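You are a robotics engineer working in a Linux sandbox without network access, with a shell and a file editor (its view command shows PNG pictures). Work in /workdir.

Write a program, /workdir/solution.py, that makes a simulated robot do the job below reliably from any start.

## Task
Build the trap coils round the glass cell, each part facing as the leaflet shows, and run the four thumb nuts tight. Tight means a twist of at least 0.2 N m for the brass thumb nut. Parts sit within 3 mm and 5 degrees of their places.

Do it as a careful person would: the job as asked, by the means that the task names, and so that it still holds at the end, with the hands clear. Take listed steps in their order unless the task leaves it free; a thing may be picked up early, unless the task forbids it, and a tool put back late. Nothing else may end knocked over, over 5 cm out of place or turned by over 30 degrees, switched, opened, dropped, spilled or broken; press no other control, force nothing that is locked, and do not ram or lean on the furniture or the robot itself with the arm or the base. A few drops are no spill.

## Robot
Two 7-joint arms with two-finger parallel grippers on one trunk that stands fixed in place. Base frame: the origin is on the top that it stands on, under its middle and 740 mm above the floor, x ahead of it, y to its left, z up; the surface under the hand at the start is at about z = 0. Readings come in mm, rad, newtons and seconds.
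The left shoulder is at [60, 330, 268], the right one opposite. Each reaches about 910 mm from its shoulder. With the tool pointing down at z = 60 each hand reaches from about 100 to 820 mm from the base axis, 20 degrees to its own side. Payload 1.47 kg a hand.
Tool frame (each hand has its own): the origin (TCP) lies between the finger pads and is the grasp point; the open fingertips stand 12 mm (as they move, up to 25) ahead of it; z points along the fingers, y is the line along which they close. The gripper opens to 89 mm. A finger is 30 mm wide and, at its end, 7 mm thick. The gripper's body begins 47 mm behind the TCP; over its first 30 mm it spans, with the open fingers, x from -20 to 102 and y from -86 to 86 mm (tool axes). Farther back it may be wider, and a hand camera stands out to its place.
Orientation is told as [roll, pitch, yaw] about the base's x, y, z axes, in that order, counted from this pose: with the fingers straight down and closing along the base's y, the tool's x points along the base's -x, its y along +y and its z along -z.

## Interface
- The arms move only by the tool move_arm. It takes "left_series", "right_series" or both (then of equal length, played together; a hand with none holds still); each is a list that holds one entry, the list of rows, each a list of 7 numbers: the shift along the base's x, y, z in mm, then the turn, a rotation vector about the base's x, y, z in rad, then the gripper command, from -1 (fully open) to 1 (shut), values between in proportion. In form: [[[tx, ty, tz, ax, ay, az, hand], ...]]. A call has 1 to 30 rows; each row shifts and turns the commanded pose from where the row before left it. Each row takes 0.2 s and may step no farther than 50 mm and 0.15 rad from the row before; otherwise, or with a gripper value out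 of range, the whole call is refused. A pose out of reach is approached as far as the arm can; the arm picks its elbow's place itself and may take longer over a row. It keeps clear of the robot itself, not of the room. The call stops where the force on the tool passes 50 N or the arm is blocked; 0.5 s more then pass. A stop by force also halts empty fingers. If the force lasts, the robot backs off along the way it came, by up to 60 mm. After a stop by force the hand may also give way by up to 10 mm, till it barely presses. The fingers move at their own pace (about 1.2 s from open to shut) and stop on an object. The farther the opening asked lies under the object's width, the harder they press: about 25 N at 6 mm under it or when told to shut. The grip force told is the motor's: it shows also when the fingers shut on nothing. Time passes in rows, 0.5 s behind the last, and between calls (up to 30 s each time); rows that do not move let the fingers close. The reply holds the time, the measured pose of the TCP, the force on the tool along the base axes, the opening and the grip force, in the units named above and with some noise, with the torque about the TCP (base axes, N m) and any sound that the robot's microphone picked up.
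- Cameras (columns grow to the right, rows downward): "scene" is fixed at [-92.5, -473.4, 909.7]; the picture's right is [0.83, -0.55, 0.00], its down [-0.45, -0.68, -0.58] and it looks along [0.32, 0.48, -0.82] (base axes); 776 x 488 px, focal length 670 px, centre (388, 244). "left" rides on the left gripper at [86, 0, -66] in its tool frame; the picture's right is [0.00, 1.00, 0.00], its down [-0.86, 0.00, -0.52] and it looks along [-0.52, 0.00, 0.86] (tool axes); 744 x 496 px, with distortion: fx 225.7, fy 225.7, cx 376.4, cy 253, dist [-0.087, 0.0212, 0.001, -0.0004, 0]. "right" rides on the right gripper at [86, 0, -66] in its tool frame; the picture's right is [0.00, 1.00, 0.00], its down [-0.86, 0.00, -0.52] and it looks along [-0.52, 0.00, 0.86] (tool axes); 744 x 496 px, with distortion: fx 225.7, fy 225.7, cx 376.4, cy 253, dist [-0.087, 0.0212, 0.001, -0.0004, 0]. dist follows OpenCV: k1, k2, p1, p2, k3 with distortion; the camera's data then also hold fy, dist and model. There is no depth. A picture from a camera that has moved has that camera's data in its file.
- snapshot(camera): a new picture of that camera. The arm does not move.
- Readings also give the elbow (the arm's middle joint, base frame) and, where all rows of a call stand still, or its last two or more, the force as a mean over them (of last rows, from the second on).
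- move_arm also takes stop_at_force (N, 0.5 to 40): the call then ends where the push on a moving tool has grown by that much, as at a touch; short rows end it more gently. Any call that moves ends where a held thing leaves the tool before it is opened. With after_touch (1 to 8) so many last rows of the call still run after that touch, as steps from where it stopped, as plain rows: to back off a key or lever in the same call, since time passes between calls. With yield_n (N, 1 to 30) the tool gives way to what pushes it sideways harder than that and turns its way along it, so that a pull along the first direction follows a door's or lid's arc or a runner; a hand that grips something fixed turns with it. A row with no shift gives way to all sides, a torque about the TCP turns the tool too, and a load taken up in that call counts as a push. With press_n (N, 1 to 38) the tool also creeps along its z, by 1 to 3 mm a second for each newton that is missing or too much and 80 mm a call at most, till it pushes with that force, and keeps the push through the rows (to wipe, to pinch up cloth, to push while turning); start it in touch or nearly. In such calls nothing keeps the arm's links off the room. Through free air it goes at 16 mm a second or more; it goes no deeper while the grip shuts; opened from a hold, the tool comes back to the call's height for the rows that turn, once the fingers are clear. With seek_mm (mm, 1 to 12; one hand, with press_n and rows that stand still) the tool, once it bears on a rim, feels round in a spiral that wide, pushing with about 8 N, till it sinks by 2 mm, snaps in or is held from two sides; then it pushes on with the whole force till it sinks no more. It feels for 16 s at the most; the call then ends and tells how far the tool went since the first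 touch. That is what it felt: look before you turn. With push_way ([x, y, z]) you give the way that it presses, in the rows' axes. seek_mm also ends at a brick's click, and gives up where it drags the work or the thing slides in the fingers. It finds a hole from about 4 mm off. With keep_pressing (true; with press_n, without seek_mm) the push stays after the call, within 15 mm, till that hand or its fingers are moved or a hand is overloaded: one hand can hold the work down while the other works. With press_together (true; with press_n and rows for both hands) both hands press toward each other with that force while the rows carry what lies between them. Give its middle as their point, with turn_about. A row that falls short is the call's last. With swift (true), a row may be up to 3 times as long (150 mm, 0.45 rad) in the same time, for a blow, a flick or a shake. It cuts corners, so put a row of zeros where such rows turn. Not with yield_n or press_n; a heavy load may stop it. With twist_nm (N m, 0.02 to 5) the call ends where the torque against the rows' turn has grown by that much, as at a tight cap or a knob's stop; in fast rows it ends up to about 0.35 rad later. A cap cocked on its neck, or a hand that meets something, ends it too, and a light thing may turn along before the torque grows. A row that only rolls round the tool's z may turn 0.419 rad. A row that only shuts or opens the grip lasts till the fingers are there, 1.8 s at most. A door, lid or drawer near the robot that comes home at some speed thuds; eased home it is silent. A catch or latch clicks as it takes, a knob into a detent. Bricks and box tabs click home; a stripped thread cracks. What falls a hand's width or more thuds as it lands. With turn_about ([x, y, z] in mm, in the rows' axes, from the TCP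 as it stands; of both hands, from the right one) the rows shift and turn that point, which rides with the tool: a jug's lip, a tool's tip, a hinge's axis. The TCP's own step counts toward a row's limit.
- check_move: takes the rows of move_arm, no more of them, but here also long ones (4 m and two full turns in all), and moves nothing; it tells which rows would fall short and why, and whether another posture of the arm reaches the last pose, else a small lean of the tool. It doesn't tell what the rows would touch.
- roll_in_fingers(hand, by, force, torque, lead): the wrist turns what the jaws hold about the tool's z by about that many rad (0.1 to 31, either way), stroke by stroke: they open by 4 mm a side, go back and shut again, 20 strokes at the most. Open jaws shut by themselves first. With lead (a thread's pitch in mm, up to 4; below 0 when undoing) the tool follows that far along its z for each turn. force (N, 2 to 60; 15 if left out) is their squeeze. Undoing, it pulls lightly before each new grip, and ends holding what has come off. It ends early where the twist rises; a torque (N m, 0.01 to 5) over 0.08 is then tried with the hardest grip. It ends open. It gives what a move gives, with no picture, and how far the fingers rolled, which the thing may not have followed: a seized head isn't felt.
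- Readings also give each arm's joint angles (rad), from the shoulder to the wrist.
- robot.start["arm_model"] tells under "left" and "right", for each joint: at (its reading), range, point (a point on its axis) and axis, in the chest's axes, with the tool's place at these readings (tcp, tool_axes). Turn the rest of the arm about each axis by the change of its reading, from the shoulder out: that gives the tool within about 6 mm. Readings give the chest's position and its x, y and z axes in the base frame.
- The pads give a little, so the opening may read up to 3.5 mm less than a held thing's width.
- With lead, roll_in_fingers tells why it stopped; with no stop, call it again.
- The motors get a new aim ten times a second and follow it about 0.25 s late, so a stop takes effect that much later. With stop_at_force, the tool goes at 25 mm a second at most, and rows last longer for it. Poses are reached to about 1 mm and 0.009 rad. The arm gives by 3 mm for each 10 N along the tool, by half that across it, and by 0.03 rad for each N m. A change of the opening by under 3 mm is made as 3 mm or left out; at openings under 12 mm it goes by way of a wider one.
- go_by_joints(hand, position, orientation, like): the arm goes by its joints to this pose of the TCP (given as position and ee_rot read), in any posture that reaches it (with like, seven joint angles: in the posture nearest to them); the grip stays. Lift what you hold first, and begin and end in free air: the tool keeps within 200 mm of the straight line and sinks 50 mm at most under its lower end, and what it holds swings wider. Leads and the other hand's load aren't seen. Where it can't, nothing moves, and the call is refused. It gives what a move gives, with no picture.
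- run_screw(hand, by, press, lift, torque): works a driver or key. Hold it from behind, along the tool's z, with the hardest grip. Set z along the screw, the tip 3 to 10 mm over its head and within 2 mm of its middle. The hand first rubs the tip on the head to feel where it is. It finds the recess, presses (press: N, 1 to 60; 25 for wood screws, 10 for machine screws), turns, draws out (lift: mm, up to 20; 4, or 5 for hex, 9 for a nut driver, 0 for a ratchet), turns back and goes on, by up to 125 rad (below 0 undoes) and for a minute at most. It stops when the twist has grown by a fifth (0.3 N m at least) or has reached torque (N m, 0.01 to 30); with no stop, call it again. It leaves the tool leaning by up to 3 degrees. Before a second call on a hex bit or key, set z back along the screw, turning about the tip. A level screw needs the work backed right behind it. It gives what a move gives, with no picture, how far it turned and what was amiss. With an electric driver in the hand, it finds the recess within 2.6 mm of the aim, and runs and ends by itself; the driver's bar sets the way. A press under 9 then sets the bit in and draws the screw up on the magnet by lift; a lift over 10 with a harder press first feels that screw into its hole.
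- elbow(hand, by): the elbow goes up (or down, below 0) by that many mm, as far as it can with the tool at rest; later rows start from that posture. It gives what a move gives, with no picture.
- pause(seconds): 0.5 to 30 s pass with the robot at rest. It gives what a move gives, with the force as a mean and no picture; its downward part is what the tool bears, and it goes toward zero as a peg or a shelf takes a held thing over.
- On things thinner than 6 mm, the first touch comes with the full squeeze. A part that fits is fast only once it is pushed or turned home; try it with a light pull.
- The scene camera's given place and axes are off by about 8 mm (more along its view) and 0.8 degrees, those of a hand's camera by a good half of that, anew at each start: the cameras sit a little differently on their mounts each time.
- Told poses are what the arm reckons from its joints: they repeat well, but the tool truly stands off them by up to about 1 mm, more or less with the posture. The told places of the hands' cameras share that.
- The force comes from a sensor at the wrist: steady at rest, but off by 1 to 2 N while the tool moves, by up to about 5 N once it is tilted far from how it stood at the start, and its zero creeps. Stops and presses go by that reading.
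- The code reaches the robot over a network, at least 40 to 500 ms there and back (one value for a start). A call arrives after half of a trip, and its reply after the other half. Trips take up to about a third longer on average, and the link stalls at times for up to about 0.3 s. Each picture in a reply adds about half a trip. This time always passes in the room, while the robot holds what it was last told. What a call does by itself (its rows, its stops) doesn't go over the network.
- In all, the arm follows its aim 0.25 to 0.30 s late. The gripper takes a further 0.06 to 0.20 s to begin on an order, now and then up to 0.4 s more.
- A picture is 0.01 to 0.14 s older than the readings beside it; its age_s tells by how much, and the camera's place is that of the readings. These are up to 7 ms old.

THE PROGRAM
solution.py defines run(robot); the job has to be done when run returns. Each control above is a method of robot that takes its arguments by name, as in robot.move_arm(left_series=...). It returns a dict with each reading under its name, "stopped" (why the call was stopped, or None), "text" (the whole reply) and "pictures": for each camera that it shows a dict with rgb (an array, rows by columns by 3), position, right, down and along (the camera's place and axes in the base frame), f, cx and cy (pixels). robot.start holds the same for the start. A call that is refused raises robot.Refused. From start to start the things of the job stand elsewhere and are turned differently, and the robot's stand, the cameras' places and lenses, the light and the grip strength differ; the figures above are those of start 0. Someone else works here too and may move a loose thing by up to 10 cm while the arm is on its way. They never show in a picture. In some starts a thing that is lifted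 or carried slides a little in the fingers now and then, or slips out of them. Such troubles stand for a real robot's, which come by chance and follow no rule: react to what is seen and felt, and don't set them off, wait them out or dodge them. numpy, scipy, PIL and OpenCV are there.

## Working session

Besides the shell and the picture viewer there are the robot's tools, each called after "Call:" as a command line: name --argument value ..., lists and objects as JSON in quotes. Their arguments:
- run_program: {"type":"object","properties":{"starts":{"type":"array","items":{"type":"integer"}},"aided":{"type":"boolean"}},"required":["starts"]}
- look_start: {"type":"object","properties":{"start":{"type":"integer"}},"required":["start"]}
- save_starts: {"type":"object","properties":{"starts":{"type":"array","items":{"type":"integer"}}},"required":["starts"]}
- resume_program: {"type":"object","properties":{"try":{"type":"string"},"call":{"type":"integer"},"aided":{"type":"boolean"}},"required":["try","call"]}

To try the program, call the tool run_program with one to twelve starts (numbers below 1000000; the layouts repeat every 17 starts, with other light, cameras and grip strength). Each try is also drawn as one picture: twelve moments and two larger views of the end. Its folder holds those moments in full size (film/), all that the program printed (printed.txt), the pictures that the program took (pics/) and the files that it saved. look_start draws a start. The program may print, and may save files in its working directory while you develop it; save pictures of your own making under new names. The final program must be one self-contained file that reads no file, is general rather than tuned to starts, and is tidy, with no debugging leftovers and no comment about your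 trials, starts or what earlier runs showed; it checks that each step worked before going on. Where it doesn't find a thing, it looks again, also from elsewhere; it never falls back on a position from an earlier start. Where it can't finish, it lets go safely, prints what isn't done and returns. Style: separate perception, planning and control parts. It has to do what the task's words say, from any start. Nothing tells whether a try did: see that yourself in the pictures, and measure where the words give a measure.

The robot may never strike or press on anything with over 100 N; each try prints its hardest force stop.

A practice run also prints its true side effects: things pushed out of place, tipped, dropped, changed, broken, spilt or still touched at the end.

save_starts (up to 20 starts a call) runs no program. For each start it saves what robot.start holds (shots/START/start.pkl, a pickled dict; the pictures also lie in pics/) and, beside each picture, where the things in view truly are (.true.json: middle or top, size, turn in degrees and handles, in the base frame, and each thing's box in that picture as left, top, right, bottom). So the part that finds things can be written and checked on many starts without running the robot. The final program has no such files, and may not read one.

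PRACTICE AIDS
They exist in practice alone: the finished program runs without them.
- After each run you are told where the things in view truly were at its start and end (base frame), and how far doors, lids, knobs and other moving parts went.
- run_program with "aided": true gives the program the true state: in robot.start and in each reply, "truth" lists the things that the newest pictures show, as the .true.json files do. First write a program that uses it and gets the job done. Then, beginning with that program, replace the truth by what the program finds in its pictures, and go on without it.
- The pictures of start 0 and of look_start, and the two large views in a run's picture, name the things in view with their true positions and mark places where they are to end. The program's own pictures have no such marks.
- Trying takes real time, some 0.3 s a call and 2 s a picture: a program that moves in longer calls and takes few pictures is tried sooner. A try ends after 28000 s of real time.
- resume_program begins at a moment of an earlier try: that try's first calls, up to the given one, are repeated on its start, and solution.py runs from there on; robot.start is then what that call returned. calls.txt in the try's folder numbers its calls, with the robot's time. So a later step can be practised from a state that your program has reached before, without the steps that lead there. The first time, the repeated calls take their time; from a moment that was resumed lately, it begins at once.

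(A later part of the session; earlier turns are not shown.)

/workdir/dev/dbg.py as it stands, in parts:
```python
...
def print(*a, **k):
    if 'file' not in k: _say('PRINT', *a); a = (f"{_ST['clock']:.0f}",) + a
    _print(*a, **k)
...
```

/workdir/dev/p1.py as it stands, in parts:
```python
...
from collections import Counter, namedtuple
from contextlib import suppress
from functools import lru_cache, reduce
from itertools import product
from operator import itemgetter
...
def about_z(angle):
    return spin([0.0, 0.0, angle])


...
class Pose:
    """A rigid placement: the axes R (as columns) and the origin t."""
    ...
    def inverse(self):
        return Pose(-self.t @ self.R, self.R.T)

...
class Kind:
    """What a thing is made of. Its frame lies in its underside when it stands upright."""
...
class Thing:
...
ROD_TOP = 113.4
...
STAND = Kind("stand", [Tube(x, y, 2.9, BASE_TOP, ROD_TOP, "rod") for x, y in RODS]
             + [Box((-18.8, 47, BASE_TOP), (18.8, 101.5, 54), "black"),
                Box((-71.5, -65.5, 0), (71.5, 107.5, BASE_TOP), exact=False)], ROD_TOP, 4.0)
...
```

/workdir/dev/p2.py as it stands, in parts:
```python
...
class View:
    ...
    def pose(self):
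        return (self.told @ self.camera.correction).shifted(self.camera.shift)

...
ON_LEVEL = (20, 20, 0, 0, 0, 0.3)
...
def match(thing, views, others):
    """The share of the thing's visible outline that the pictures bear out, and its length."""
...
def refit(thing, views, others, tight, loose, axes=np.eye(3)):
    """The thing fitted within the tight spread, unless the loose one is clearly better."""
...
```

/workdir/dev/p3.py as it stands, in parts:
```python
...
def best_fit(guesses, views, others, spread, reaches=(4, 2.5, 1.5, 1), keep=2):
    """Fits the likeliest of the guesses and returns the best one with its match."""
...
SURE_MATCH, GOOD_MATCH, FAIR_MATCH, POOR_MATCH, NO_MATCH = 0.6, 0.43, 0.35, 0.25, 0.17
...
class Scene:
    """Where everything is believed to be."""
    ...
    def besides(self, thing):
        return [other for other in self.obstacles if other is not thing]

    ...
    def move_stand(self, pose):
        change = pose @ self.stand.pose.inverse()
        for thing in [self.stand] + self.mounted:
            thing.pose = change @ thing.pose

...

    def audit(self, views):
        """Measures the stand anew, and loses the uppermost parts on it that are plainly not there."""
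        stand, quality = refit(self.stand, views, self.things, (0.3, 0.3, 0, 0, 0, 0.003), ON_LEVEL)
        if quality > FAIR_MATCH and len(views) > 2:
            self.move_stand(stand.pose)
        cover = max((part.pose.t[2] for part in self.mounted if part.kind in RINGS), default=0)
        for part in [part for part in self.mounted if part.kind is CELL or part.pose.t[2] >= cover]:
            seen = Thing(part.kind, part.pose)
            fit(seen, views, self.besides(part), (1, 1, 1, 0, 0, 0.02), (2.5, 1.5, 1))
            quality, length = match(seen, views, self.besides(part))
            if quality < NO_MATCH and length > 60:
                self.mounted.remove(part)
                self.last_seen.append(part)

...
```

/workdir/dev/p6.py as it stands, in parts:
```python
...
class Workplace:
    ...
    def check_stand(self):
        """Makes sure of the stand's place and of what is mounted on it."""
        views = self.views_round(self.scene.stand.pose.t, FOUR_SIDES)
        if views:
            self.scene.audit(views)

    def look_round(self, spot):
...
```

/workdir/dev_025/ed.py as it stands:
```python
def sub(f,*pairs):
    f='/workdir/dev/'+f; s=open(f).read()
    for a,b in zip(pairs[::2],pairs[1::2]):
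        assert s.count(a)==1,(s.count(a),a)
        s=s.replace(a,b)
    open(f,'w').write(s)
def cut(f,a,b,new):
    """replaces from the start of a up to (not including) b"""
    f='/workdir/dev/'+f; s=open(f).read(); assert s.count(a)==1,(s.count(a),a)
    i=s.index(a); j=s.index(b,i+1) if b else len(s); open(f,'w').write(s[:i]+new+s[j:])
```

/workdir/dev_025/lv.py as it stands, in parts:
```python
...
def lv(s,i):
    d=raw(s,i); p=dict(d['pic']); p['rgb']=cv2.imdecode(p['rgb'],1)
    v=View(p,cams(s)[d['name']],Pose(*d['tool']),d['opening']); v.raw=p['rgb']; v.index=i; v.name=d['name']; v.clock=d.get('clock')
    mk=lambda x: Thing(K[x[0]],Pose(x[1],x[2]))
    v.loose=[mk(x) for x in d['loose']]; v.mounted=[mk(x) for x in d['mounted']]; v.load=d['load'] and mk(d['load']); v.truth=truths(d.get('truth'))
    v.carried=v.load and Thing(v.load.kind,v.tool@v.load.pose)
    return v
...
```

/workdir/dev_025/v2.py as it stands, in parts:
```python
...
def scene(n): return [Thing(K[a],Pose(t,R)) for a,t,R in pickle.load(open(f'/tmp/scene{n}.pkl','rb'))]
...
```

```bash
cd /workdir && ls runs | tail -5; cat /tmp/lg.sh; cat dev/dbg.py; cat dev/quick.py; cat dev/x2.py; cat dev/lv.py
```

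```text
029_start72
029_start73
029_start74
029_start75
029_start76
#!/bin/sh
# lg.sh run start from to
grep -E "MOVE|DROPPED|PRINT|SEARCH|DRAG|LAID|AUDIT|ODD|CHECK|REFUSED" /workdir/runs/$1_start$2/log.txt | awk -v a=${3:-0} -v b=${4:-99999} '$1>=a && $1<=b' | sed -E 's/; the commanded pose.*//; s/array//g' | tr -s ' ' | cut -c1-${5:-190}


# ---- debug hooks (development only)
import pickle, time, functools, sys, os, resource
np.set_printoptions(precision=2, suppress=True, linewidth=200)
_LOG = open('log.txt', 'w'); _ST = {'clock': 0.0, 'n': 0, 'calls': 0, 'truth': None}
def _say(*a): print(f"{_ST['clock']:7.1f} c{_ST['calls']}", *a, file=_LOG, flush=True)
def _wrap(cls, name, after=None, before=None):
    f = getattr(cls, name) if cls else globals()[name]
    @functools.wraps(f)
    def g(*a, **k):
        b = before(*a, **k) if before else None
        r = f(*a, **k)
        if after: after(r, b, *a, **k)
        return r
    setattr(cls, name, g) if cls else globals().__setitem__(name, g)
_print = print
def print(*a, **k):
    if 'file' not in k: _say('PRINT', *a); a = (f"{_ST['clock']:.0f}",) + a
    _print(*a, **k)
class _Robot:
    def __init__(s, r): s.r = r; s.start = r.start; s.Refused = r.Refused
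    def __getattr__(s, n):
        def call(**k):
            try: rep = getattr(s.r, n)(**k)
            except s.r.Refused as e: _say('REFUSED', n, e); raise
            if _ST['clock'] > _ST.get('cap', 3200): _ST['cap'] = 1e9; raise Impasse('the clock cap is reached')
            _ST['calls'] += 1; _ST['clock'] = rep.get('clock', _ST['clock']); _ST['rep'] = rep
            if n == 'snapshot': _ST['pic'] = rep['pictures'][k['camera']]; _ST['truth'] = rep.get('truth')
            if n == 'check_move' and any('fall' in x for x in rep): _say('CHECK', [v[:150] for x, v in rep.items() if 'fall' in x])
            if n != 'snapshot' and n != 'check_move':
                odd = {x: v for x, v in rep.items() if ('reach' in x or not x.startswith(('left', 'right', 'chest', 'stopped'))) and x not in ('arm_model', 'truth', 'clock', 'text', 'pictures', 'taken', 'fingers rolled', 'strokes', 'head pan, tilt') and not (x.startswith('touch') and 'stop_at_force' in k)}
                st = rep.get('stopped')
                odd = {x: v for x, v in odd.items() if 'stops so far' not in x}
                if odd or (st and not ('stop_at_force' in k and ('touch' in st or 'as much as was asked' in st)) and 'torque asked' not in st): _say('  ODD', n, st, odd)
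            return rep
        return call
def _state(h): return f"{h.name[0]} p{h.tool.t} F{h.force} w{h.opening} tw{h.twist:.2f}" + (' STOP' if h.stopped else '')
def _look(v, b, h):
    p = dict(_ST['pic']); p['rgb'] = cv2.imencode('.png', p['rgb'])[1]; v.index = _ST['n']; _ST['n'] += 1
    os.makedirs('views', exist_ok=True)
    sc = _ST['b'].scene
    pickle.dump(dict(pic=p, name=h.name, tool=(h.tool.t, h.tool.R), opening=h.opening, corr=(h.camera.correction.t, h.camera.correction.R), shift=h.camera.shift,
                     load=h.load and (h.load.kind.name, h.load.pose.t, h.load.pose.R), loose=[(t.kind.name, t.pose.t, t.pose.R) for t in sc.loose],
                     mounted=[(t.kind.name, t.pose.t, t.pose.R) for t in sc.mounted], truth=_ST['truth'], clock=_ST['clock']), open(f'views/{v.index}.pkl', 'wb'))
    _say(f'  view {v.index}', _state(h))
_wrap(Hand, 'look', _look)
_wrap(Hand, 'lower', lambda r, b, h, z, **k: _say(f'  lower {z:.1f}', _state(h)))
_wrap(Hand, 'grip', lambda r, b, h, w: _say(f'  grip {w}', _state(h)))
_wrap(Hand, 'roll', lambda r, b, h, *a: _say('  roll', r, _state(h), 'tilt', round(math.pi - h.tool.tilt, 3)))
_wrap(Hand, 'settle', lambda r, b, h, goal, keys, *a: _say('  settle', _ST['calls'] - b, f"miss {np.hypot(*(goal.apply(keys) - h.tool.apply(keys)).T[:2]).max():.2f}", _state(h)), lambda *a: _ST['calls'])
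def _refit(r, b, thing, views, others, tight, loose, axes=None):
    ax = thing.pose.R if axes is None else axes
    _say(f'  refit {sys._getframe(2).f_code.co_name} {thing.kind.name} q{r[1]:.2f} d{(r[0].pose.t - thing.pose.t) @ ax} r{spin_of(r[0].pose.R @ thing.pose.R.T) @ ax * 1000}')
_wrap(None, 'refit', _refit)
def _review(r, b, sc, view, target):
    _say('  review', ' | '.join(f"{'*' if t is target else ''}{t.kind.name} {'LOST' if t not in sc.loose else (t.middle - m)[:2]} q{match(t, [view], sc.things)[0]:.2f}" for t, m in b if flat_distance(m, target.middle) < 160))
_wrap(Scene, 'review', _review, lambda sc, *a: [(t, t.middle) for t in sc.loose if t.kind in JAWS])
def _search(r, b, sc, views, *a):
    _say('SEARCH', [v.index for v in views], 'MISSING', [k.name for k in STOCK if sc.missing(k)], ' | '.join(f"{t.kind.name} {t.middle.round()} t{math.degrees(t.pose.tilt):.0f}" for t in sc.loose if t not in b))
_wrap(Scene, 'search', _search, lambda sc, *a: list(sc.loose))
_wrap(Workplace, 'gauge', lambda r, b, w, h, *a: _say('GAUGE', h.name, h.camera.correction.t, spin_of(h.camera.correction.R) * 1000, 'shift', h.camera.shift, 'offset', h.offset, 'stand', w.scene.stand.pose.t, math.degrees(w.scene.stand.pose.yaw)))
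_wrap(Builder, 'choose', lambda m, b, *a: _say('MOVE none') if m is None else _say('MOVE', m.thing.kind.name, m.thing.middle, 'arm', m.arm.side, 'seat' if m.rest is None else f'relay {m.rest.t} t{math.degrees(m.rest.tilt):.0f}', f'from t{math.degrees(m.thing.pose.tilt):.0f} w{m.hold.jaws.width} roll{m.pick.R[2, 1]:.2f}', 'lean', round(180 - math.degrees(m.pick.tilt)), round(180 - math.degrees(m.put.tilt)), f'twist {m.arm.polar(m.pick)[5]:.1f} {m.arm.polar(m.put)[5]:.1f} D{m.arm.stretch(m.pick):.0f}'))
_wrap(Builder, 'present', lambda put, b, s, h, step, p: _say(f'INSERT {step.kind.name} seated {put.t} entry {put.t[2] + step.entry - step.seat.t[2]:.1f}'))
_wrap(Builder, 'try_at', lambda r, b, s, h, entry: _say(f'  TRY {sys._getframe(2).f_code.co_name} {entry.t} sunk {r:.2f}'))
_wrap(Builder, 'slide', lambda r, b, s, h, z: _say(f'  SLIDE {r} {h.tool.t[2] - z:.2f}'))
_wrap(Builder, 'nestle', lambda r, b, s, h, z: _say(f'  NESTLE {r} {h.tool.t[2] - z:.2f} moved {((h.tool.t - b) @ s.scene.stand.pose.R)}'), lambda s, h, z: h.tool.t)
_wrap(Hand, 'bear_down', lambda r, b, h, z: _say(f'  bear {r:.2f}', _state(h)))
_wrap(Builder, 'run_down', lambda r, b, *a: _say('RUNDOWN', sys._getframe(2).f_code.co_name, r))
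_wrap(Hand, 'go_by_joints', lambda r, b, h, *a: _say('ODD rejoint from', b, _state(h)), lambda h, *a: (h.tool.t, h.elbow, h.fell_short))
_wrap(Planner, 'best_sweep', lambda r, b, p, t: _say('DRAG', t.kind.name, t.middle, r and (r[0].side, r[1].t, round(180 - math.degrees(r[1].tilt)), r[2])))
_wrap(Builder, 'lay_out', lambda r, b, s, h, rest: _say('LAID', rest.t, _state(h)))
def _audit(r, b, sc, views):
    _say('AUDIT', [v.index for v in views], 'stand moved', sc.stand.pose.t - b[0].t, round(math.degrees(sc.stand.pose.yaw - b[0].yaw), 2), ' | '.join(f"{t.kind.name} {'LOST ' * (t not in sc.mounted)}{match(t, views, sc.besides(t))[0]:.2f}/{match(t, views, sc.besides(t))[1]}" for t in b[1]))
_wrap(Scene, 'audit', _audit, lambda sc, views: (sc.stand.pose, list(sc.mounted)))
_wrap(Builder, '__init__', lambda r, b, s, robot: _ST.update(b=s))
import fcntl, ctypes, gc
def _lock(*a, **k):
    f = open('/tmp/heavy.lock' + str(os.getpid() % 2), 'w'); fcntl.flock(f, fcntl.LOCK_EX); return f
def _unlock(r, f, *a, **k):
    gc.collect()
    try: ctypes.CDLL(None).malloc_trim(0)
    except Exception: pass
    f.close()
_wrap(Scene, 'search', _unlock, _lock); _wrap(None, 'rough_rings', _unlock, _lock)
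_run = run
def run(robot):
    cv2.setNumThreads(1)
    _run(_Robot(robot))
    _say('END cpu', round(time.process_time()), 'rss', resource.getrusage(resource.RUSAGE_SELF).ru_maxrss // 1024)

# ---- development only: leave out the slow screwing
Builder.run_down = lambda self, hand, foot: True
Builder.tighten = lambda self, nut: True

def _build(self):
    self.place.survey()
    for kind in (NUT, SPACER, RED_COIL):
        things = sorted(self.place.find(kind), key=lambda t: -t.pose.tilt)
        before = things[0].middle
        try: self.sweep(things[:1])
        except Setback as e: print(e)
        print(kind.name, before, [(t.middle, round(t.pose.tilt, 2)) for t in self.place.find(kind)])
    raise Impasse('test')
Builder.build = _build
import sys,time,pickle,glob,re,os
sys.path.insert(0,"/workdir/dev")
exec(''.join(open(f'/workdir/dev/p{i}.py').read() for i in (1,2,3,4)))
from cam import save,tile
np.set_printoptions(precision=2,suppress=True,linewidth=170)
K={k.name:k for k in (*STOCK,ROBOT_BODY)}
NAME={'coil stand':(STAND,(0,-21,-57)),'copper cooling plate':(PLATE,(6.2,0,-4)),'red coil':(RED_COIL,(-4.2,0,-9.5)),'blue coil':(BLUE_COIL,(-4.2,0,-9.5)),'glass vacuum cell':(CELL,(0,35.5,-22)),'black spacer':(SPACER,(0,0,-29)),'brass thumb nut':(NUT,(0,0,-7.5)),'peg board':(BOARD,(0,0,-12))}
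def truths(T):
    out=[]
    for t in T or []:
        if t['name'] in NAME:
            k,o=NAME[t['name']]; R=about_z(math.radians(t['yaw'])); th=Thing(k,Pose(np.array(t['centre'])+R@o,R)); th.tilt=t['tilt']; th.raw=t; out.append(th)
    return out
def folder(s): return s if isinstance(s,str) else sorted(glob.glob(f'/workdir/runs/*_start{s}'))[-1]
def nviews(s): return len(glob.glob(folder(s)+'/views/*.pkl'))
def raw(s,i): return pickle.load(open(f'{folder(s)}/views/{i}.pkl','rb'))
_cams={}
def cams(s):
    if s not in _cams:
        c={}
        for i in range(nviews(s)-1,-1,-1):
            d=raw(s,i)
            if d['name'] not in c:
                c[d['name']]=k=Camera(); k.correction=Pose(*d['corr']); k.shift=d['shift']
            if len(c)==2: break
        _cams[s]=c
    return _cams[s]
def lv(s,i):
    d=raw(s,i); p=dict(d['pic']); p['rgb']=cv2.imdecode(p['rgb'],1)
    v=View(p,cams(s)[d['name']],Pose(*d['tool']),d['opening']); v.raw=p['rgb']; v.index=i; v.name=d['name']; v.clock=d.get('clock')
    mk=lambda x: Thing(K[x[0]],Pose(x[1],x[2]))
    v.loose=[mk(x) for x in d['loose']]; v.mounted=[mk(x) for x in d['mounted']]; v.load=d['load'] and mk(d['load']); v.truth=truths(d.get('truth'))
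    v.carried=v.load and Thing(v.load.kind,v.tool@v.load.pose)
    return v
def overlay(v,things,centre,half=60,k=4,others=(),gain=1.0,gamma=1.0):
    u=v.project(centre); im=cv2.warpAffine((255*np.clip(v.raw/255*gain,0,1)**gamma).astype(np.uint8),np.array([[k,0,k*(half-u[0])],[0,k,k*(half-u[1])]]),(int(2*half*k),int(2*half*k)),flags=cv2.INTER_CUBIC)
    for t in things:
        P,_,_=outline(t,v,others,False)
        for p in v.project(P): cv2.circle(im,(int(round(k*(p[0]-u[0]+half))),int(round(k*(p[1]-u[1]+half)))),1,(0,255,0),-1)
    return im
def show(ims,n): save('/workdir/pics/t.png',tile(ims,n))
def of(things,kind,near=None):
    c=[t for t in things if t.kind is kind]
    return None if not c else c[0] if near is None else min(c,key=lambda t:np.linalg.norm(t.middle-near))
```

```bash
cd /workdir; cat dev/t7.py
```

```text
run 019: first 12-start aided run of the fixed pipeline (failures list, tighten pass, confirm)
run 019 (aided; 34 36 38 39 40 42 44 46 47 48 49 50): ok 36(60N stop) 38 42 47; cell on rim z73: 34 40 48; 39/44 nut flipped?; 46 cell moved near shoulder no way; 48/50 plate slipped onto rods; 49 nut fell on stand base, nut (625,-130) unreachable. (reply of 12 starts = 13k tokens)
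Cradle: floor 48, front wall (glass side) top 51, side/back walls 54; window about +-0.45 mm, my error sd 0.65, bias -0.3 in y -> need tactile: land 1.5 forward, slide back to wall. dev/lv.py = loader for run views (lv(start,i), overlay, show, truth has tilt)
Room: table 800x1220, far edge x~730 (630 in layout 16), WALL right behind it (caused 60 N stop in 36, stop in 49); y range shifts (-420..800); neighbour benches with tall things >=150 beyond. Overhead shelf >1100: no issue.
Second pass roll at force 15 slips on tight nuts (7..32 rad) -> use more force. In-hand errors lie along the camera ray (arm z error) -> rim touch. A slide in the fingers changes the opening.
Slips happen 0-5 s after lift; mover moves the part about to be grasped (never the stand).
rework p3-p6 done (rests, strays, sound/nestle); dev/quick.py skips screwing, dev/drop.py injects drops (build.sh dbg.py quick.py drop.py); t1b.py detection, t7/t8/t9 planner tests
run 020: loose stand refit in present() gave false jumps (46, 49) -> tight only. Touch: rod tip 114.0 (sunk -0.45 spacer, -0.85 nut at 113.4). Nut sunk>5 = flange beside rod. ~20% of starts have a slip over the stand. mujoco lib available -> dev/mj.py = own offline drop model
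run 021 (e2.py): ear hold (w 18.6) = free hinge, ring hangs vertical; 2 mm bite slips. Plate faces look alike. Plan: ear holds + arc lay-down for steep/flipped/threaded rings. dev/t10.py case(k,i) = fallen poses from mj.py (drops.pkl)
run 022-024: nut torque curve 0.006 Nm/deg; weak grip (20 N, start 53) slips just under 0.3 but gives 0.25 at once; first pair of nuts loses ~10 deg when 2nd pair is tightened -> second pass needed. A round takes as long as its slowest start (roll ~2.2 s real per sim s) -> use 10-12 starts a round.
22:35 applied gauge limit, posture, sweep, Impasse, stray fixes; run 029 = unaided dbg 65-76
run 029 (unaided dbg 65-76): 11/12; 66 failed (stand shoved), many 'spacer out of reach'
import sys,time,pickle,resource
exec(''.join(open(f'/workdir/dev/p{i}.py').read() for i in (1,2,3,4)))
np.set_printoptions(precision=0,suppress=True,linewidth=170)
K={k.name:k for k in (*STOCK,ROBOT_BODY)}
def scene(n):
    s=Scene(); s.loose=[Thing(K[a],Pose(t,R)) for a,t,R in pickle.load(open(f'/tmp/scene{n}.pkl','rb')) if a!='robot']; s.table=Region(*pickle.load(open(f'/tmp/table{n}.pkl','rb'))); return s
def do_step(s,step,arms,cur,out,things=None,verbose=False):
        seat=s.stand.pose@step.seat
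        for att in range(25):
            t0=time.time(); P=Planner(arms,s,step.kind); m=P.best_move(things or s.of(step.kind),seat); dt=time.time()-t0
            if m is None: out.append(f'NONE {step.kind.name} {[(t.middle,round(t.pose.tilt,2)) for t in things or s.of(step.kind)]} {dt:.0f}s'); s.loose.remove((things or s.of(step.kind))[0]); s.mounted.append(Thing(step.kind,seat)); return False
            rel=Relief(s,m.thing); hold=borne(step.kind,m.hold,m.pick); seated=m.rest is None; end=Thing(step.kind,m.rest); hp=closing(m.hold.jaws)
            a=m.arm; pts=np.vstack([hp,hold.apply(step.kind.points)])
            r1=a.route(cur[a],3.14,raised(m.pick,hp),hp,Relief(s)); r2=a.route(raised(m.pick,pts),3.14,raised(m.put,pts),pts,rel); cur[a]=raised(m.put,pts)
            c=[a.clearance(m.pick,hp,rel),a.clearance(m.put,hp,Relief(s,spared=seat.t) if seated else rel)]; l=[round(180-math.degrees(p.tilt)) for p in (m.pick,m.put)]
            if verbose or not seated or min(c)<4 or max(l)>15 or not r1 or not r2: out.append(f"{step.kind.name} {m.thing.middle} t{math.degrees(m.thing.pose.tilt):.0f} {'L' if a.side>0 else 'R'} w{m.hold.jaws.width} clear{c} lean{l} roll{m.pick.R[2,1]:.2f} D{a.stretch(m.pick):.0f} {'' if seated else 'RELAY '+str(end.middle)+' t%d'%math.degrees(end.pose.tilt)} {'' if r1 and r2 else 'NOROUTE'+str((bool(r1),bool(r2)))} {dt:.0f}s")
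            if not r1 or not r2: a.failures.append(m.pick); continue
            s.loose.remove(m.thing)
            if seated: s.mounted.append(Thing(step.kind,seat)); return True
            s.loose.append(end)
            if end.pose.tilt>.1: a.failures.append(m.put)
            if things: things=[end]
        out.append('LOOP '+step.kind.name); return False
def fresh():
    arms=[Arm(1),Arm(-1)]; return arms,{a:a.tool_at([340,.65*a.side,300,0,0,3.14]) for a in arms}
def play(s):
    arms,cur=fresh(); out=[]
    for step in STEPS: do_step(s,step,arms,cur,out)
    for nut in s.mounted[-4:]:
        nut.pose.t[2]=NUT_TIGHT
        if Planner(arms,s,NUT).best_reach(nut) is None: out.append('NO REACH')
    return out
if __name__=='__main__':
  t0=time.time(); print({k.name:len(holds(k)) for k in PARTS},time.time()-t0)
  for n in [int(a) for a in sys.argv[1:]]:
    t0=time.time(); out=play(scene(n))
    print(n,f'{time.time()-t0:.0f}s'); [print('    ',o) for o in out]
```

```bash
cd /workdir && grep -n -E "roll|ODD|RUNDOWN|PRINT|AUDIT" runs/029_start66/log.txt | awk '{print}' | cut -c1-420 | grep -n -B12 -A14 "rejoint" | head -80; tail -5 runs/029_start66/calls.txt
```

```text
1:5:   40.3 c17 ODD rejoint from (array([327.8, 539.1, 300. ]), array([-65. , 372.9, 535.1]), False) l p[328.6 538.6 299.7] F[ 0.   0.  -0.2] w88.9 tw3.15
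2:17:  117.0 c50 ODD rejoint from (array([ 328.5, -538.3,  299.7]), array([ -74.9, -545. ,  422.9]), False) r p[ 328.7 -538.7  300.9] F[ 0.  -0.1 -0.2] w88.9 tw3.13
3-18:  123.2 c51   ODD move_arm None {'right hand out of reach, approached as far as the arm can': 'row 27 (row 27: the arm would meet the other arm; short by 10.0 mm and 0.017 rad)'}
4-19:  123.2 c51 PRINT One view is left out: the right hand was stopped on its way.
5-20:  124.2 c52   ODD move_arm None {'right hand out of reach, approached as far as the arm can': 'row 1 (row 1: the arm would meet the other arm; short by 1.0 mm and 0.14 rad)'}
6-21:  124.2 c52 PRINT One view is left out: the right hand was stopped on its way.
7-28:  173.1 c69 MOVE copper plate [417.3  337.05   4.  ] arm 1 seat from t0 w30.5 roll0.00 lean 0 0 twist 1.6 4.0 D254
8-49:  227.6 c98 MOVE red coil [285.26  12.     9.5 ] arm 1 seat from t0 w30.7 roll0.00 lean 0 0 twist 2.7 4.0 D302
9-70:  274.9 c123 MOVE glass cell [200.33 551.51  22.  ] arm 1 seat from t0 w30.0 roll0.00 lean 0 0 twist 2.6 2.1 D187
10:99:  345.3 c168 ODD rejoint from (array([329.12, 538.74, 311.5 ]), array([-81.9, 452.9, 499.1]), False) l p[328.62 539.14 299.8 ] F[-0.4  0.   0.2] w42.4 tw3.14
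11-100:  345.3 c169 MOVE spacer [470.92 -96.45  28.8 ] arm -1 seat from t0 w15.2 roll0.00 lean 0 0 twist 3.1 4.1 D399
12-129:  423.2 c215 MOVE spacer [ 365.69 -171.58   36.8 ] arm 1 seat from t0 w15.2 roll0.00 lean 15 15 twist 4.8 3.7 D501
13-158:  483.5 c253 MOVE spacer [ 388.7  -278.08   28.8 ] arm -1 seat from t0 w15.2 roll0.00 lean 0 0 twist 3.2 2.6 D260
14-185:  537.3 c287   ODD move_arm None {'right hand out of reach, approached as far as the arm can': 'row 5 (row 5: the arm would meet the other arm; short by 3.0 mm and 0.14 rad)'}
15-186:  537.3 c287 PRINT One view is left out: the right hand was stopped on its way.
16-188:  537.3 c288 MOVE spacer [ 141.11 -245.47   28.8 ] arm -1 seat from t0 w15.2 roll0.00 lean 15 15 twist 3.1 1.8 D124
17:213:  606.8 c330 ODD rejoint from (array([ 328.35, -538.65,  312.7 ]), array([ -85.9, -475.9,  482. ]), False) r p[ 328.95 -538.75  299.3 ] F[0.2 0.6 0.1] w27.3 tw3.14
18-214:  606.8 c331 MOVE blue coil [428.75  -2.96   9.5 ] arm 1 seat from t0 w30.7 roll0.00 lean 0 0 twist 2.0 4.0 D397
19-235:  654.0 c357 MOVE copper plate [276.71 400.41   4.  ] arm 1 seat from t0 w30.5 roll0.00 lean 0 0 twist 2.1 3.8 D175
20-256:  696.7 c385 MOVE thumb nut [ 169.42 -130.19    7.5 ] arm 1 seat from t0 w25.2 roll0.00 lean 0 0 twist 3.2 3.2 D397
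21-277:  785.9 c417   roll (12.566, False) l p[257.62 134.24 137.5 ] F[0.1 0.2 0.2] w38.5 tw0.38 tilt 0.005
22-279:  842.5 c424   roll (12.566, False) l p[257.72 133.74 136.6 ] F[-0.4  0.7  0.1] w38.5 tw0.38 tilt 0.0
23-281:  893.1 c426   roll (12.566, False) l p[258.12 133.44 134.2 ] F[-0.4  0.3  0.5] w38.5 tw0.38 tilt 0.013
24-283:  916.3 c428   roll (0.576, True) l p[257.62 133.24 135.1 ] F[-0.7  0.5  0.5] w38.5 tw2.40 STOP tilt 0.007
25-284:  916.3 c428 RUNDOWN mount True
26-288:  920.4 c434 MOVE thumb nut [ 510.39 -185.63    7.5 ] arm 1 seat from t0 w25.2 roll0.00 lean 0 0 twist 3.2 3.2 D609
27-308: 1017.4 c460   roll (12.566, False) l p[176.92 211.84 136.8 ] F[-0.4  0.3  0.4] w38.7 tw0.71 tilt 0.006
28-310: 1022.8 c463   ODD roll_in_fingers the wrist has no room to roll {}
29-311: 1022.8 c463   roll (0.0, False) l p[176.32 212.54 138.5 ] F[-1.5 -0.4  0.7] w26.0 tw0.81 STOP tilt 0.004
30-312: 1022.8 c463 RUNDOWN mount False
31-314: 1025.2 c465   ODD move_arm None {'left hand out of reach, approached as far as the arm can': "row 1 (row 1: the arm would meet the robot's body; short by 6.0 mm and 0.0 rad)"}
32-315: 1026.2 c466   ODD move_arm None {'left hand out of reach, approached as far as the arm can': "row 1 (row 1: the arm would meet the robot's body; short by 25.0 mm and 0.0 rad)"}
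33-318: 1028.9 c469   ODD move_arm None {'left hand out of reach, approached as far as the arm can': "row 1 (row 1: the arm would meet the robot's body; short by 17.0 mm and 0.0 rad)"}
34-319: 1030.0 c470   ODD move_arm None {'left hand out of reach, approached as far as the arm can': "row 1 (row 1: the arm would meet the robot's body; short by 22.0 mm and 0.14 rad)"}
35-320: 1031.0 c471   ODD move_arm None {'left hand out of reach, approached as far as the arm can': "row 1 (row 1: the arm would meet the robot's body; short by 19.0 mm and 0.0 rad)"}
36:321: 1034.9 c472 ODD rejoint from (array([176.32, 212.54, 142.6 ]), array([195. , 588. , 208.9]), True) l p[328.42 538.74 299.8 ] F[-0.3  0.   0.4] w36.9 tw3.15
37-322: 1034.9 c473 MOVE thumb nut [ 623.97 -130.48    7.5 ] arm -1 seat from t0 w25.2 roll0.00 lean 0 0 twist 1.8 3.1 D522
38-332: 1061.0 c486 PRINT Thumb nut: it has shifted in the fingers.
39-338: 1082.8 c496 MOVE thumb nut [179.8   14.75   7.5 ] arm 1 seat from t0 w25.2 roll-0.00 lean 0 0 twist 3.0 3.1 D261
40-367: 1137.0 c534 PRINT Thumb nut: it doesn't go on.
41-378: 1191.7 c558 AUDIT [64, 65, 66, 67] stand moved [0. 0. 0.] 0.0 copper plate 0.14/111 | red coil 0.15/125 | glass cell 0.16/304 | spacer 0.19/93 | spacer 0.16/90 | spacer 0.11/91 | spacer 0.14/91 | blue coil 0.09/253 | copper plate LOST 0.09/650 | thumb nut LOST 0.13/196 | thumb nut LOST 0.09/201
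42-383: 1226.2 c571 MOVE copper plate [231.92 190.84 101.2 ] arm 1 relay [390. 375.   0.] t0 from t0 w30.5 roll0.00 lean 0 0 twist 3.5 2.9 D168
43-394: 1276.8 c585 PRINT Copper plate: it is caught on something.
44-399: 1344.7 c600 MOVE copper plate [232.05 190.72 101.17] arm 1 relay [390. 375.   0.] t0 from t0 w30.5 roll-0.00 lean 0 0 twist 3.5 2.9 D169
45-410: 1361.6 c612 PRINT Copper plate: it is caught on something.
46-415: 1423.9 c626 MOVE copper plate [231.96 190.93 101.39] arm 1 relay [390. 375.   0.] t0 from t0 w30.5 roll-0.00 lean 0 0 twist 3.7 3.1 D188
47-426: 1442.7 c639 PRINT Copper plate: it is caught on something.
48-431: 1506.0 c653 MOVE copper plate [231.74 190.74 101.1 ] arm 1 relay [390. 375.   0.] t0 from t0 w30.5 roll-0.00 lean 0 0 twist 2.0 2.9 D198
49-442: 1526.1 c667 PRINT Copper plate: it is caught on something.
50-447: 1581.8 c680 MOVE copper plate [231.75 190.76 101.21] arm 1 relay [390. 375.   0.] t0 from t0 w30.5 roll0.00 lean 0 0 twist 5.1 3.1 D199
1131 2904.4 s move_arm
1132 2905.7 s move_arm
1133 2907.1 s move_arm
1134 2908.2 s move_arm
1135 2912.1 s move_arm
```

```bash
cd /workdir && cp -r dev dev_029 && cat dev/ed.py && grep -h "AUDIT" runs/029_start*/log.txt | cut -c1-330 | head -30; grep -h "refit audit" runs/029_start*/log.txt | cut -c1-200 | head -30
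```

```text
def sub(f,*pairs):
    f='/workdir/dev/'+f; s=open(f).read()
    for a,b in zip(pairs[::2],pairs[1::2]):
        assert s.count(a)==1,(s.count(a),a)
        s=s.replace(a,b)
    open(f,'w').write(s)
def cut(f,a,b,new):
    """replaces from the start of a up to (not including) b"""
    f='/workdir/dev/'+f; s=open(f).read(); assert s.count(a)==1,(s.count(a),a)
    i=s.index(a); j=s.index(b,i+1) if b else len(s); open(f,'w').write(s[:i]+new+s[j:])
 1739.5 c665 AUDIT [71, 72, 73, 74] stand moved [-0.07  0.18  0.  ] -0.02 copper plate 0.31/113 | red coil 0.30/128 | glass cell 0.56/278 | spacer 0.68/90 | spacer 0.57/92 | spacer 0.55/93 | spacer 0.59/100 | blue coil 0.24/248 | copper plate 0.54/519 | thumb nut 0.63/190 | thumb nut 0.55/190 | thumb nut 0.62/189 | thumb nut 0.6
 1191.7 c558 AUDIT [64, 65, 66, 67] stand moved [0. 0. 0.] 0.0 copper plate 0.14/111 | red coil 0.15/125 | glass cell 0.16/304 | spacer 0.19/93 | spacer 0.16/90 | spacer 0.11/91 | spacer 0.14/91 | blue coil 0.09/253 | copper plate LOST 0.09/650 | thumb nut LOST 0.13/196 | thumb nut LOST 0.09/201
 2137.7 c784 AUDIT [81, 82, 83, 84] stand moved [-0.14 -0.06  0.  ] -0.0 copper plate 0.29/107 | red coil 0.34/124 | glass cell 0.53/282 | spacer 0.56/95 | spacer 0.49/90 | spacer 0.41/93 | spacer 0.62/95 | blue coil 0.25/252 | copper plate 0.65/533 | thumb nut 0.69/197 | thumb nut 0.65/200 | thumb nut 0.65/199 | thumb nut 0.58/
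 1853.5 c719 AUDIT [71, 72, 73, 74] stand moved [0.07 0.14 0.  ] -0.03 copper plate 0.46/120 | red coil 0.33/137 | glass cell 0.61/288 | spacer 0.53/110 | spacer 0.53/101 | spacer 0.62/101 | spacer 0.42/98 | blue coil 0.30/253 | copper plate 0.54/542 | thumb nut 0.71/203 | thumb nut 0.61/202 | thumb nut 0.70/203 | thumb nut 0.69
 2043.9 c783 AUDIT [78, 79, 80, 81] stand moved [-0.02  0.05  0.  ] 0.03 copper plate 0.30/119 | red coil 0.46/137 | glass cell 0.50/277 | spacer 0.57/103 | spacer 0.58/98 | spacer 0.47/97 | spacer 0.43/96 | blue coil 0.23/248 | copper plate 0.50/526 | thumb nut 0.61/194 | thumb nut 0.48/195 | thumb nut 0.59/194 | thumb nut 0.56
 1967.5 c629 AUDIT [65, 66, 67, 68] stand moved [0.02 0.14 0.  ] 0.03 copper plate 0.31/112 | red coil 0.36/123 | glass cell 0.54/286 | spacer 0.78/95 | spacer 0.55/97 | spacer 0.69/92 | spacer 0.51/95 | blue coil 0.29/256 | copper plate 0.65/538 | thumb nut 0.66/201 | thumb nut 0.66/201 | thumb nut 0.67/200 | thumb nut 0.73/201
 1886.0 c631 AUDIT [65, 66, 67, 68] stand moved [-0.16  0.26 -0.  ] 0.11 copper plate 0.36/107 | red coil 0.37/122 | glass cell 0.56/306 | spacer 0.65/93 | spacer 0.45/93 | spacer 0.67/95 | spacer 0.65/96 | blue coil 0.27/252 | copper plate 0.58/544 | thumb nut 0.69/200 | thumb nut 0.64/201 | thumb nut 0.67/200 | thumb nut 0.60/
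 1808.5 c685 AUDIT [69, 70, 71, 72] stand moved [-0.02 -0.03  0.  ] -0.0 copper plate 0.42/112 | red coil 0.33/127 | glass cell 0.51/280 | spacer 0.54/94 | spacer 0.44/95 | spacer 0.69/96 | spacer 0.56/95 | blue coil 0.30/251 | copper plate 0.75/528 | thumb nut 0.70/194 | thumb nut 0.67/196 | thumb nut 0.76/196 | thumb nut 0.77/
 1755.2 c671 AUDIT [72, 73, 74, 75] stand moved [-0.    0.11 -0.  ] 0.04 copper plate 0.37/114 | red coil 0.46/124 | glass cell 0.61/304 | spacer 0.66/98 | spacer 0.55/96 | spacer 0.61/96 | spacer 0.68/94 | blue coil 0.30/256 | copper plate 0.54/549 | thumb nut 0.68/202 | thumb nut 0.68/202 | thumb nut 0.68/202 | thumb nut 0.66/
 2062.3 c785 AUDIT [85, 86, 87, 88] stand moved [ 0.06 -0.07  0.  ] -0.04 copper plate 0.38/111 | red coil 0.30/123 | glass cell 0.52/307 | spacer 0.55/91 | spacer 0.55/92 | spacer 0.63/89 | spacer 0.51/91 | blue coil 0.29/250 | copper plate 0.58/534 | thumb nut 0.70/195 | thumb nut 0.64/196 | thumb nut 0.67/197 | thumb nut 0.67
 1770.7 c676 AUDIT [71, 72, 73, 74] stand moved [-0.03 -0.06  0.  ] -0.03 copper plate 0.40/110 | red coil 0.35/121 | glass cell 0.54/313 | spacer 0.67/96 | spacer 0.46/97 | spacer 0.65/95 | spacer 0.69/96 | blue coil 0.29/247 | copper plate 0.60/546 | thumb nut 0.52/202 | thumb nut 0.68/200 | thumb nut 0.62/202 | thumb nut 0.66
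 2104.8 c773 AUDIT [86, 87, 88, 89] stand moved [0.04 0.01 0.  ] 0.01 copper plate 0.41/116 | red coil 0.37/138 | glass cell 0.53/301 | spacer 0.32/99 | spacer 0.44/102 | spacer 0.50/97 | spacer 0.35/107 | blue coil 0.27/260 | copper plate 0.67/548 | thumb nut 0.67/210 | thumb nut 0.70/209 | thumb nut 0.62/208 | thumb nut 0.63/2
 1739.5 c665   refit audit stand q0.72 d[ 0.06 -0.18  0.  ] r[ 0.    0.   -0.41]
 1191.7 c558   refit audit stand q0.23 d[9.03 3.61 0.  ] r[ 0.   0.  33.8]
 2137.7 c784   refit audit stand q0.66 d[ 0.07 -0.14  0.  ] r[ 0.    0.   -0.06]
 1853.5 c719   refit audit stand q0.73 d[0.04 0.15 0.  ] r[ 0.    0.   -0.45]
 2043.9 c783   refit audit stand q0.57 d[-0.05 -0.02  0.  ] r[0.  0.  0.6]
 1967.5 c629   refit audit stand q0.72 d[-0.14  0.03  0.  ] r[0.   0.   0.46]
 1886.0 c631   refit audit stand q0.66 d[-0.21 -0.23 -0.  ] r[0.   0.   1.93]
 1808.5 c685   refit audit stand q0.63 d[ 0.03 -0.02  0.  ] r[ 0.    0.   -0.08]
 1755.2 c671   refit audit stand q0.74 d[-0.01 -0.11 -0.  ] r[0.   0.   0.62]
 2062.3 c785   refit audit stand q0.66 d[0.07 0.05 0.  ] r[ 0.    0.   -0.77]
 1770.7 c676   refit audit stand q0.70 d[ 0.06 -0.03  0.  ] r[ 0.    0.   -0.57]
 2104.8 c773   refit audit stand q0.65 d[-0.01  0.04  0.  ] r[0.   0.   0.13]
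```

```bash
cd /workdir && cat > /tmp/e1.py <<'EOF'
exec(open('/workdir/dev/ed.py').read())
sub('p1.py', "from contextlib import suppress\n", "from contextlib import suppress\nfrom copy import copy\n")
cut('p3.py', '    def audit(self, views):', '        cover = max(', '''    def assembly(self):
        """The stand with all that is mounted on it, as one kind of thing."""
        shapes = list(STAND.shapes)
        for part in self.mounted:
            for shape in map(copy, part.kind.shapes):
                shape.pose = self.stand.pose.inverse() @ part.pose @ shape.pose
                shapes.append(shape)
        return Kind("assembly", shapes, ROD_TOP, 8.0)

    def locate_stand(self, views):
        """Measures the stand anew, also if it has been pushed aside. Tells whether it is seen."""
        stand, quality = refit(self.stand, views, self.things, (0.3, 0.3, 0, 0, 0, 0.003), ON_LEVEL)
        if quality < GOOD_MATCH:
            whole, shifts = self.assembly(), (-24, 0, 24)
            guesses = [Thing(whole, self.stand.pose @ Pose((x, y, 0), about_z(yaw)))
                       for x, y, yaw in product(shifts, shifts, (-0.25, 0, 0.25))]
            stand, quality = best_fit(guesses, views, [], ON_LEVEL, (10, 7, 4, 2.5, 1.5, 1, 1), keep=4)
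        if quality > FAIR_MATCH and len(views) > 2:
            self.move_stand(stand.pose)
        return quality > FAIR_MATCH

    def audit(self, views):
        """Loses the uppermost parts on the stand that are plainly not there."""
''')
sub('p6.py', '''        if views:
            self.scene.audit(views)
''', '''        if views and self.scene.locate_stand(views):
            self.scene.audit(views)
''')
EOF
python3 /tmp/e1.py && cat > /tmp/t20.py <<'EOF'
exec(open('/workdir/dev/lv.py').read())
def sc(v):
    s=Scene(); s.loose=v.loose; s.mounted=v.mounted; return s
f='/workdir/runs/029_start66'
vs=[lv(f,i) for i in (64,65,66,67)]
s=sc(vs[-1]); b=s.stand.pose; t0=time.time(); r=s.locate_stand(vs); print(r,s.stand.pose.t-b.t,math.degrees(s.stand.pose.yaw-b.yaw),time.time()-t0)
print([(t.kind.name,round(match(t,vs,s.besides(t))[0],2)) for t in [s.stand]+s.mounted])
rng=np.random.default_rng(0)
for st,ix in ((65,(71,72,73,74)),(69,(78,79,80,81)),(76,(86,87,88,89))):
    f=f'/workdir/runs/029_start{st}'; vs=[lv(f,i) for i in ix]
    for k in range(3):
        s=sc(lv(f,ix[-1])); b=s.stand.pose
        d=Pose((*rng.uniform(-30,30,2),0),about_z(rng.uniform(-.35,.35))); s.move_stand(b@d)
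        t0=time.time(); r=s.locate_stand(vs); print(st,d.t,round(d.yaw,2),r,s.stand.pose.t-b.t,round(math.degrees(s.stand.pose.yaw-b.yaw),2),round(time.time()-t0,1))
EOF
python3 /tmp/t20.py
```

```text
True [14.88 18.35  0.  ] -14.302527557597513 7.920322895050049
[('stand', 0.57), ('copper plate', 0.35), ('red coil', 0.49), ('glass cell', 0.55), ('spacer', 0.63), ('spacer', 0.56), ('spacer', 0.62), ('spacer', 0.57), ('blue coil', 0.29), ('copper plate', 0.56), ('thumb nut', 0.68), ('thumb nut', 0.61)]
65 [  8.22 -13.81   0.  ] -0.32 True [-0.07 -0.18 -0.  ] -0.2 8.7
65 [-29.01  18.8    0.  ] 0.29 True [-0.08 -0.18  0.  ] -0.18 8.6
65 [ 6.4  13.77  0.  ] 0.03 True [-0.08 -0.18 -0.  ] -0.19 8.6
69 [26.1  18.95  0.  ] -0.35 True [ 0.36 -0.07  0.  ] 0.13 8.9
69 [ 21.44 -27.98   0.  ] 0.16 True [ 0.35 -0.05  0.  ] 0.12 9.8
69 [-19.46  21.79   0.  ] 0.03 True [ 0.36 -0.05  0.  ] 0.12 9.4
76 [-12.02  -4.64   0.  ] -0.33 True [0.18 0.35 0.  ] -0.16 9.2
76 [-22.54  10.24   0.  ] 0.1 True [ 0.19  0.34 -0.  ] -0.16 9.9
76 [ 6.92 -6.98  0.  ] 0.35 True [0.18 0.35 0.  ] -0.16 10.0
```

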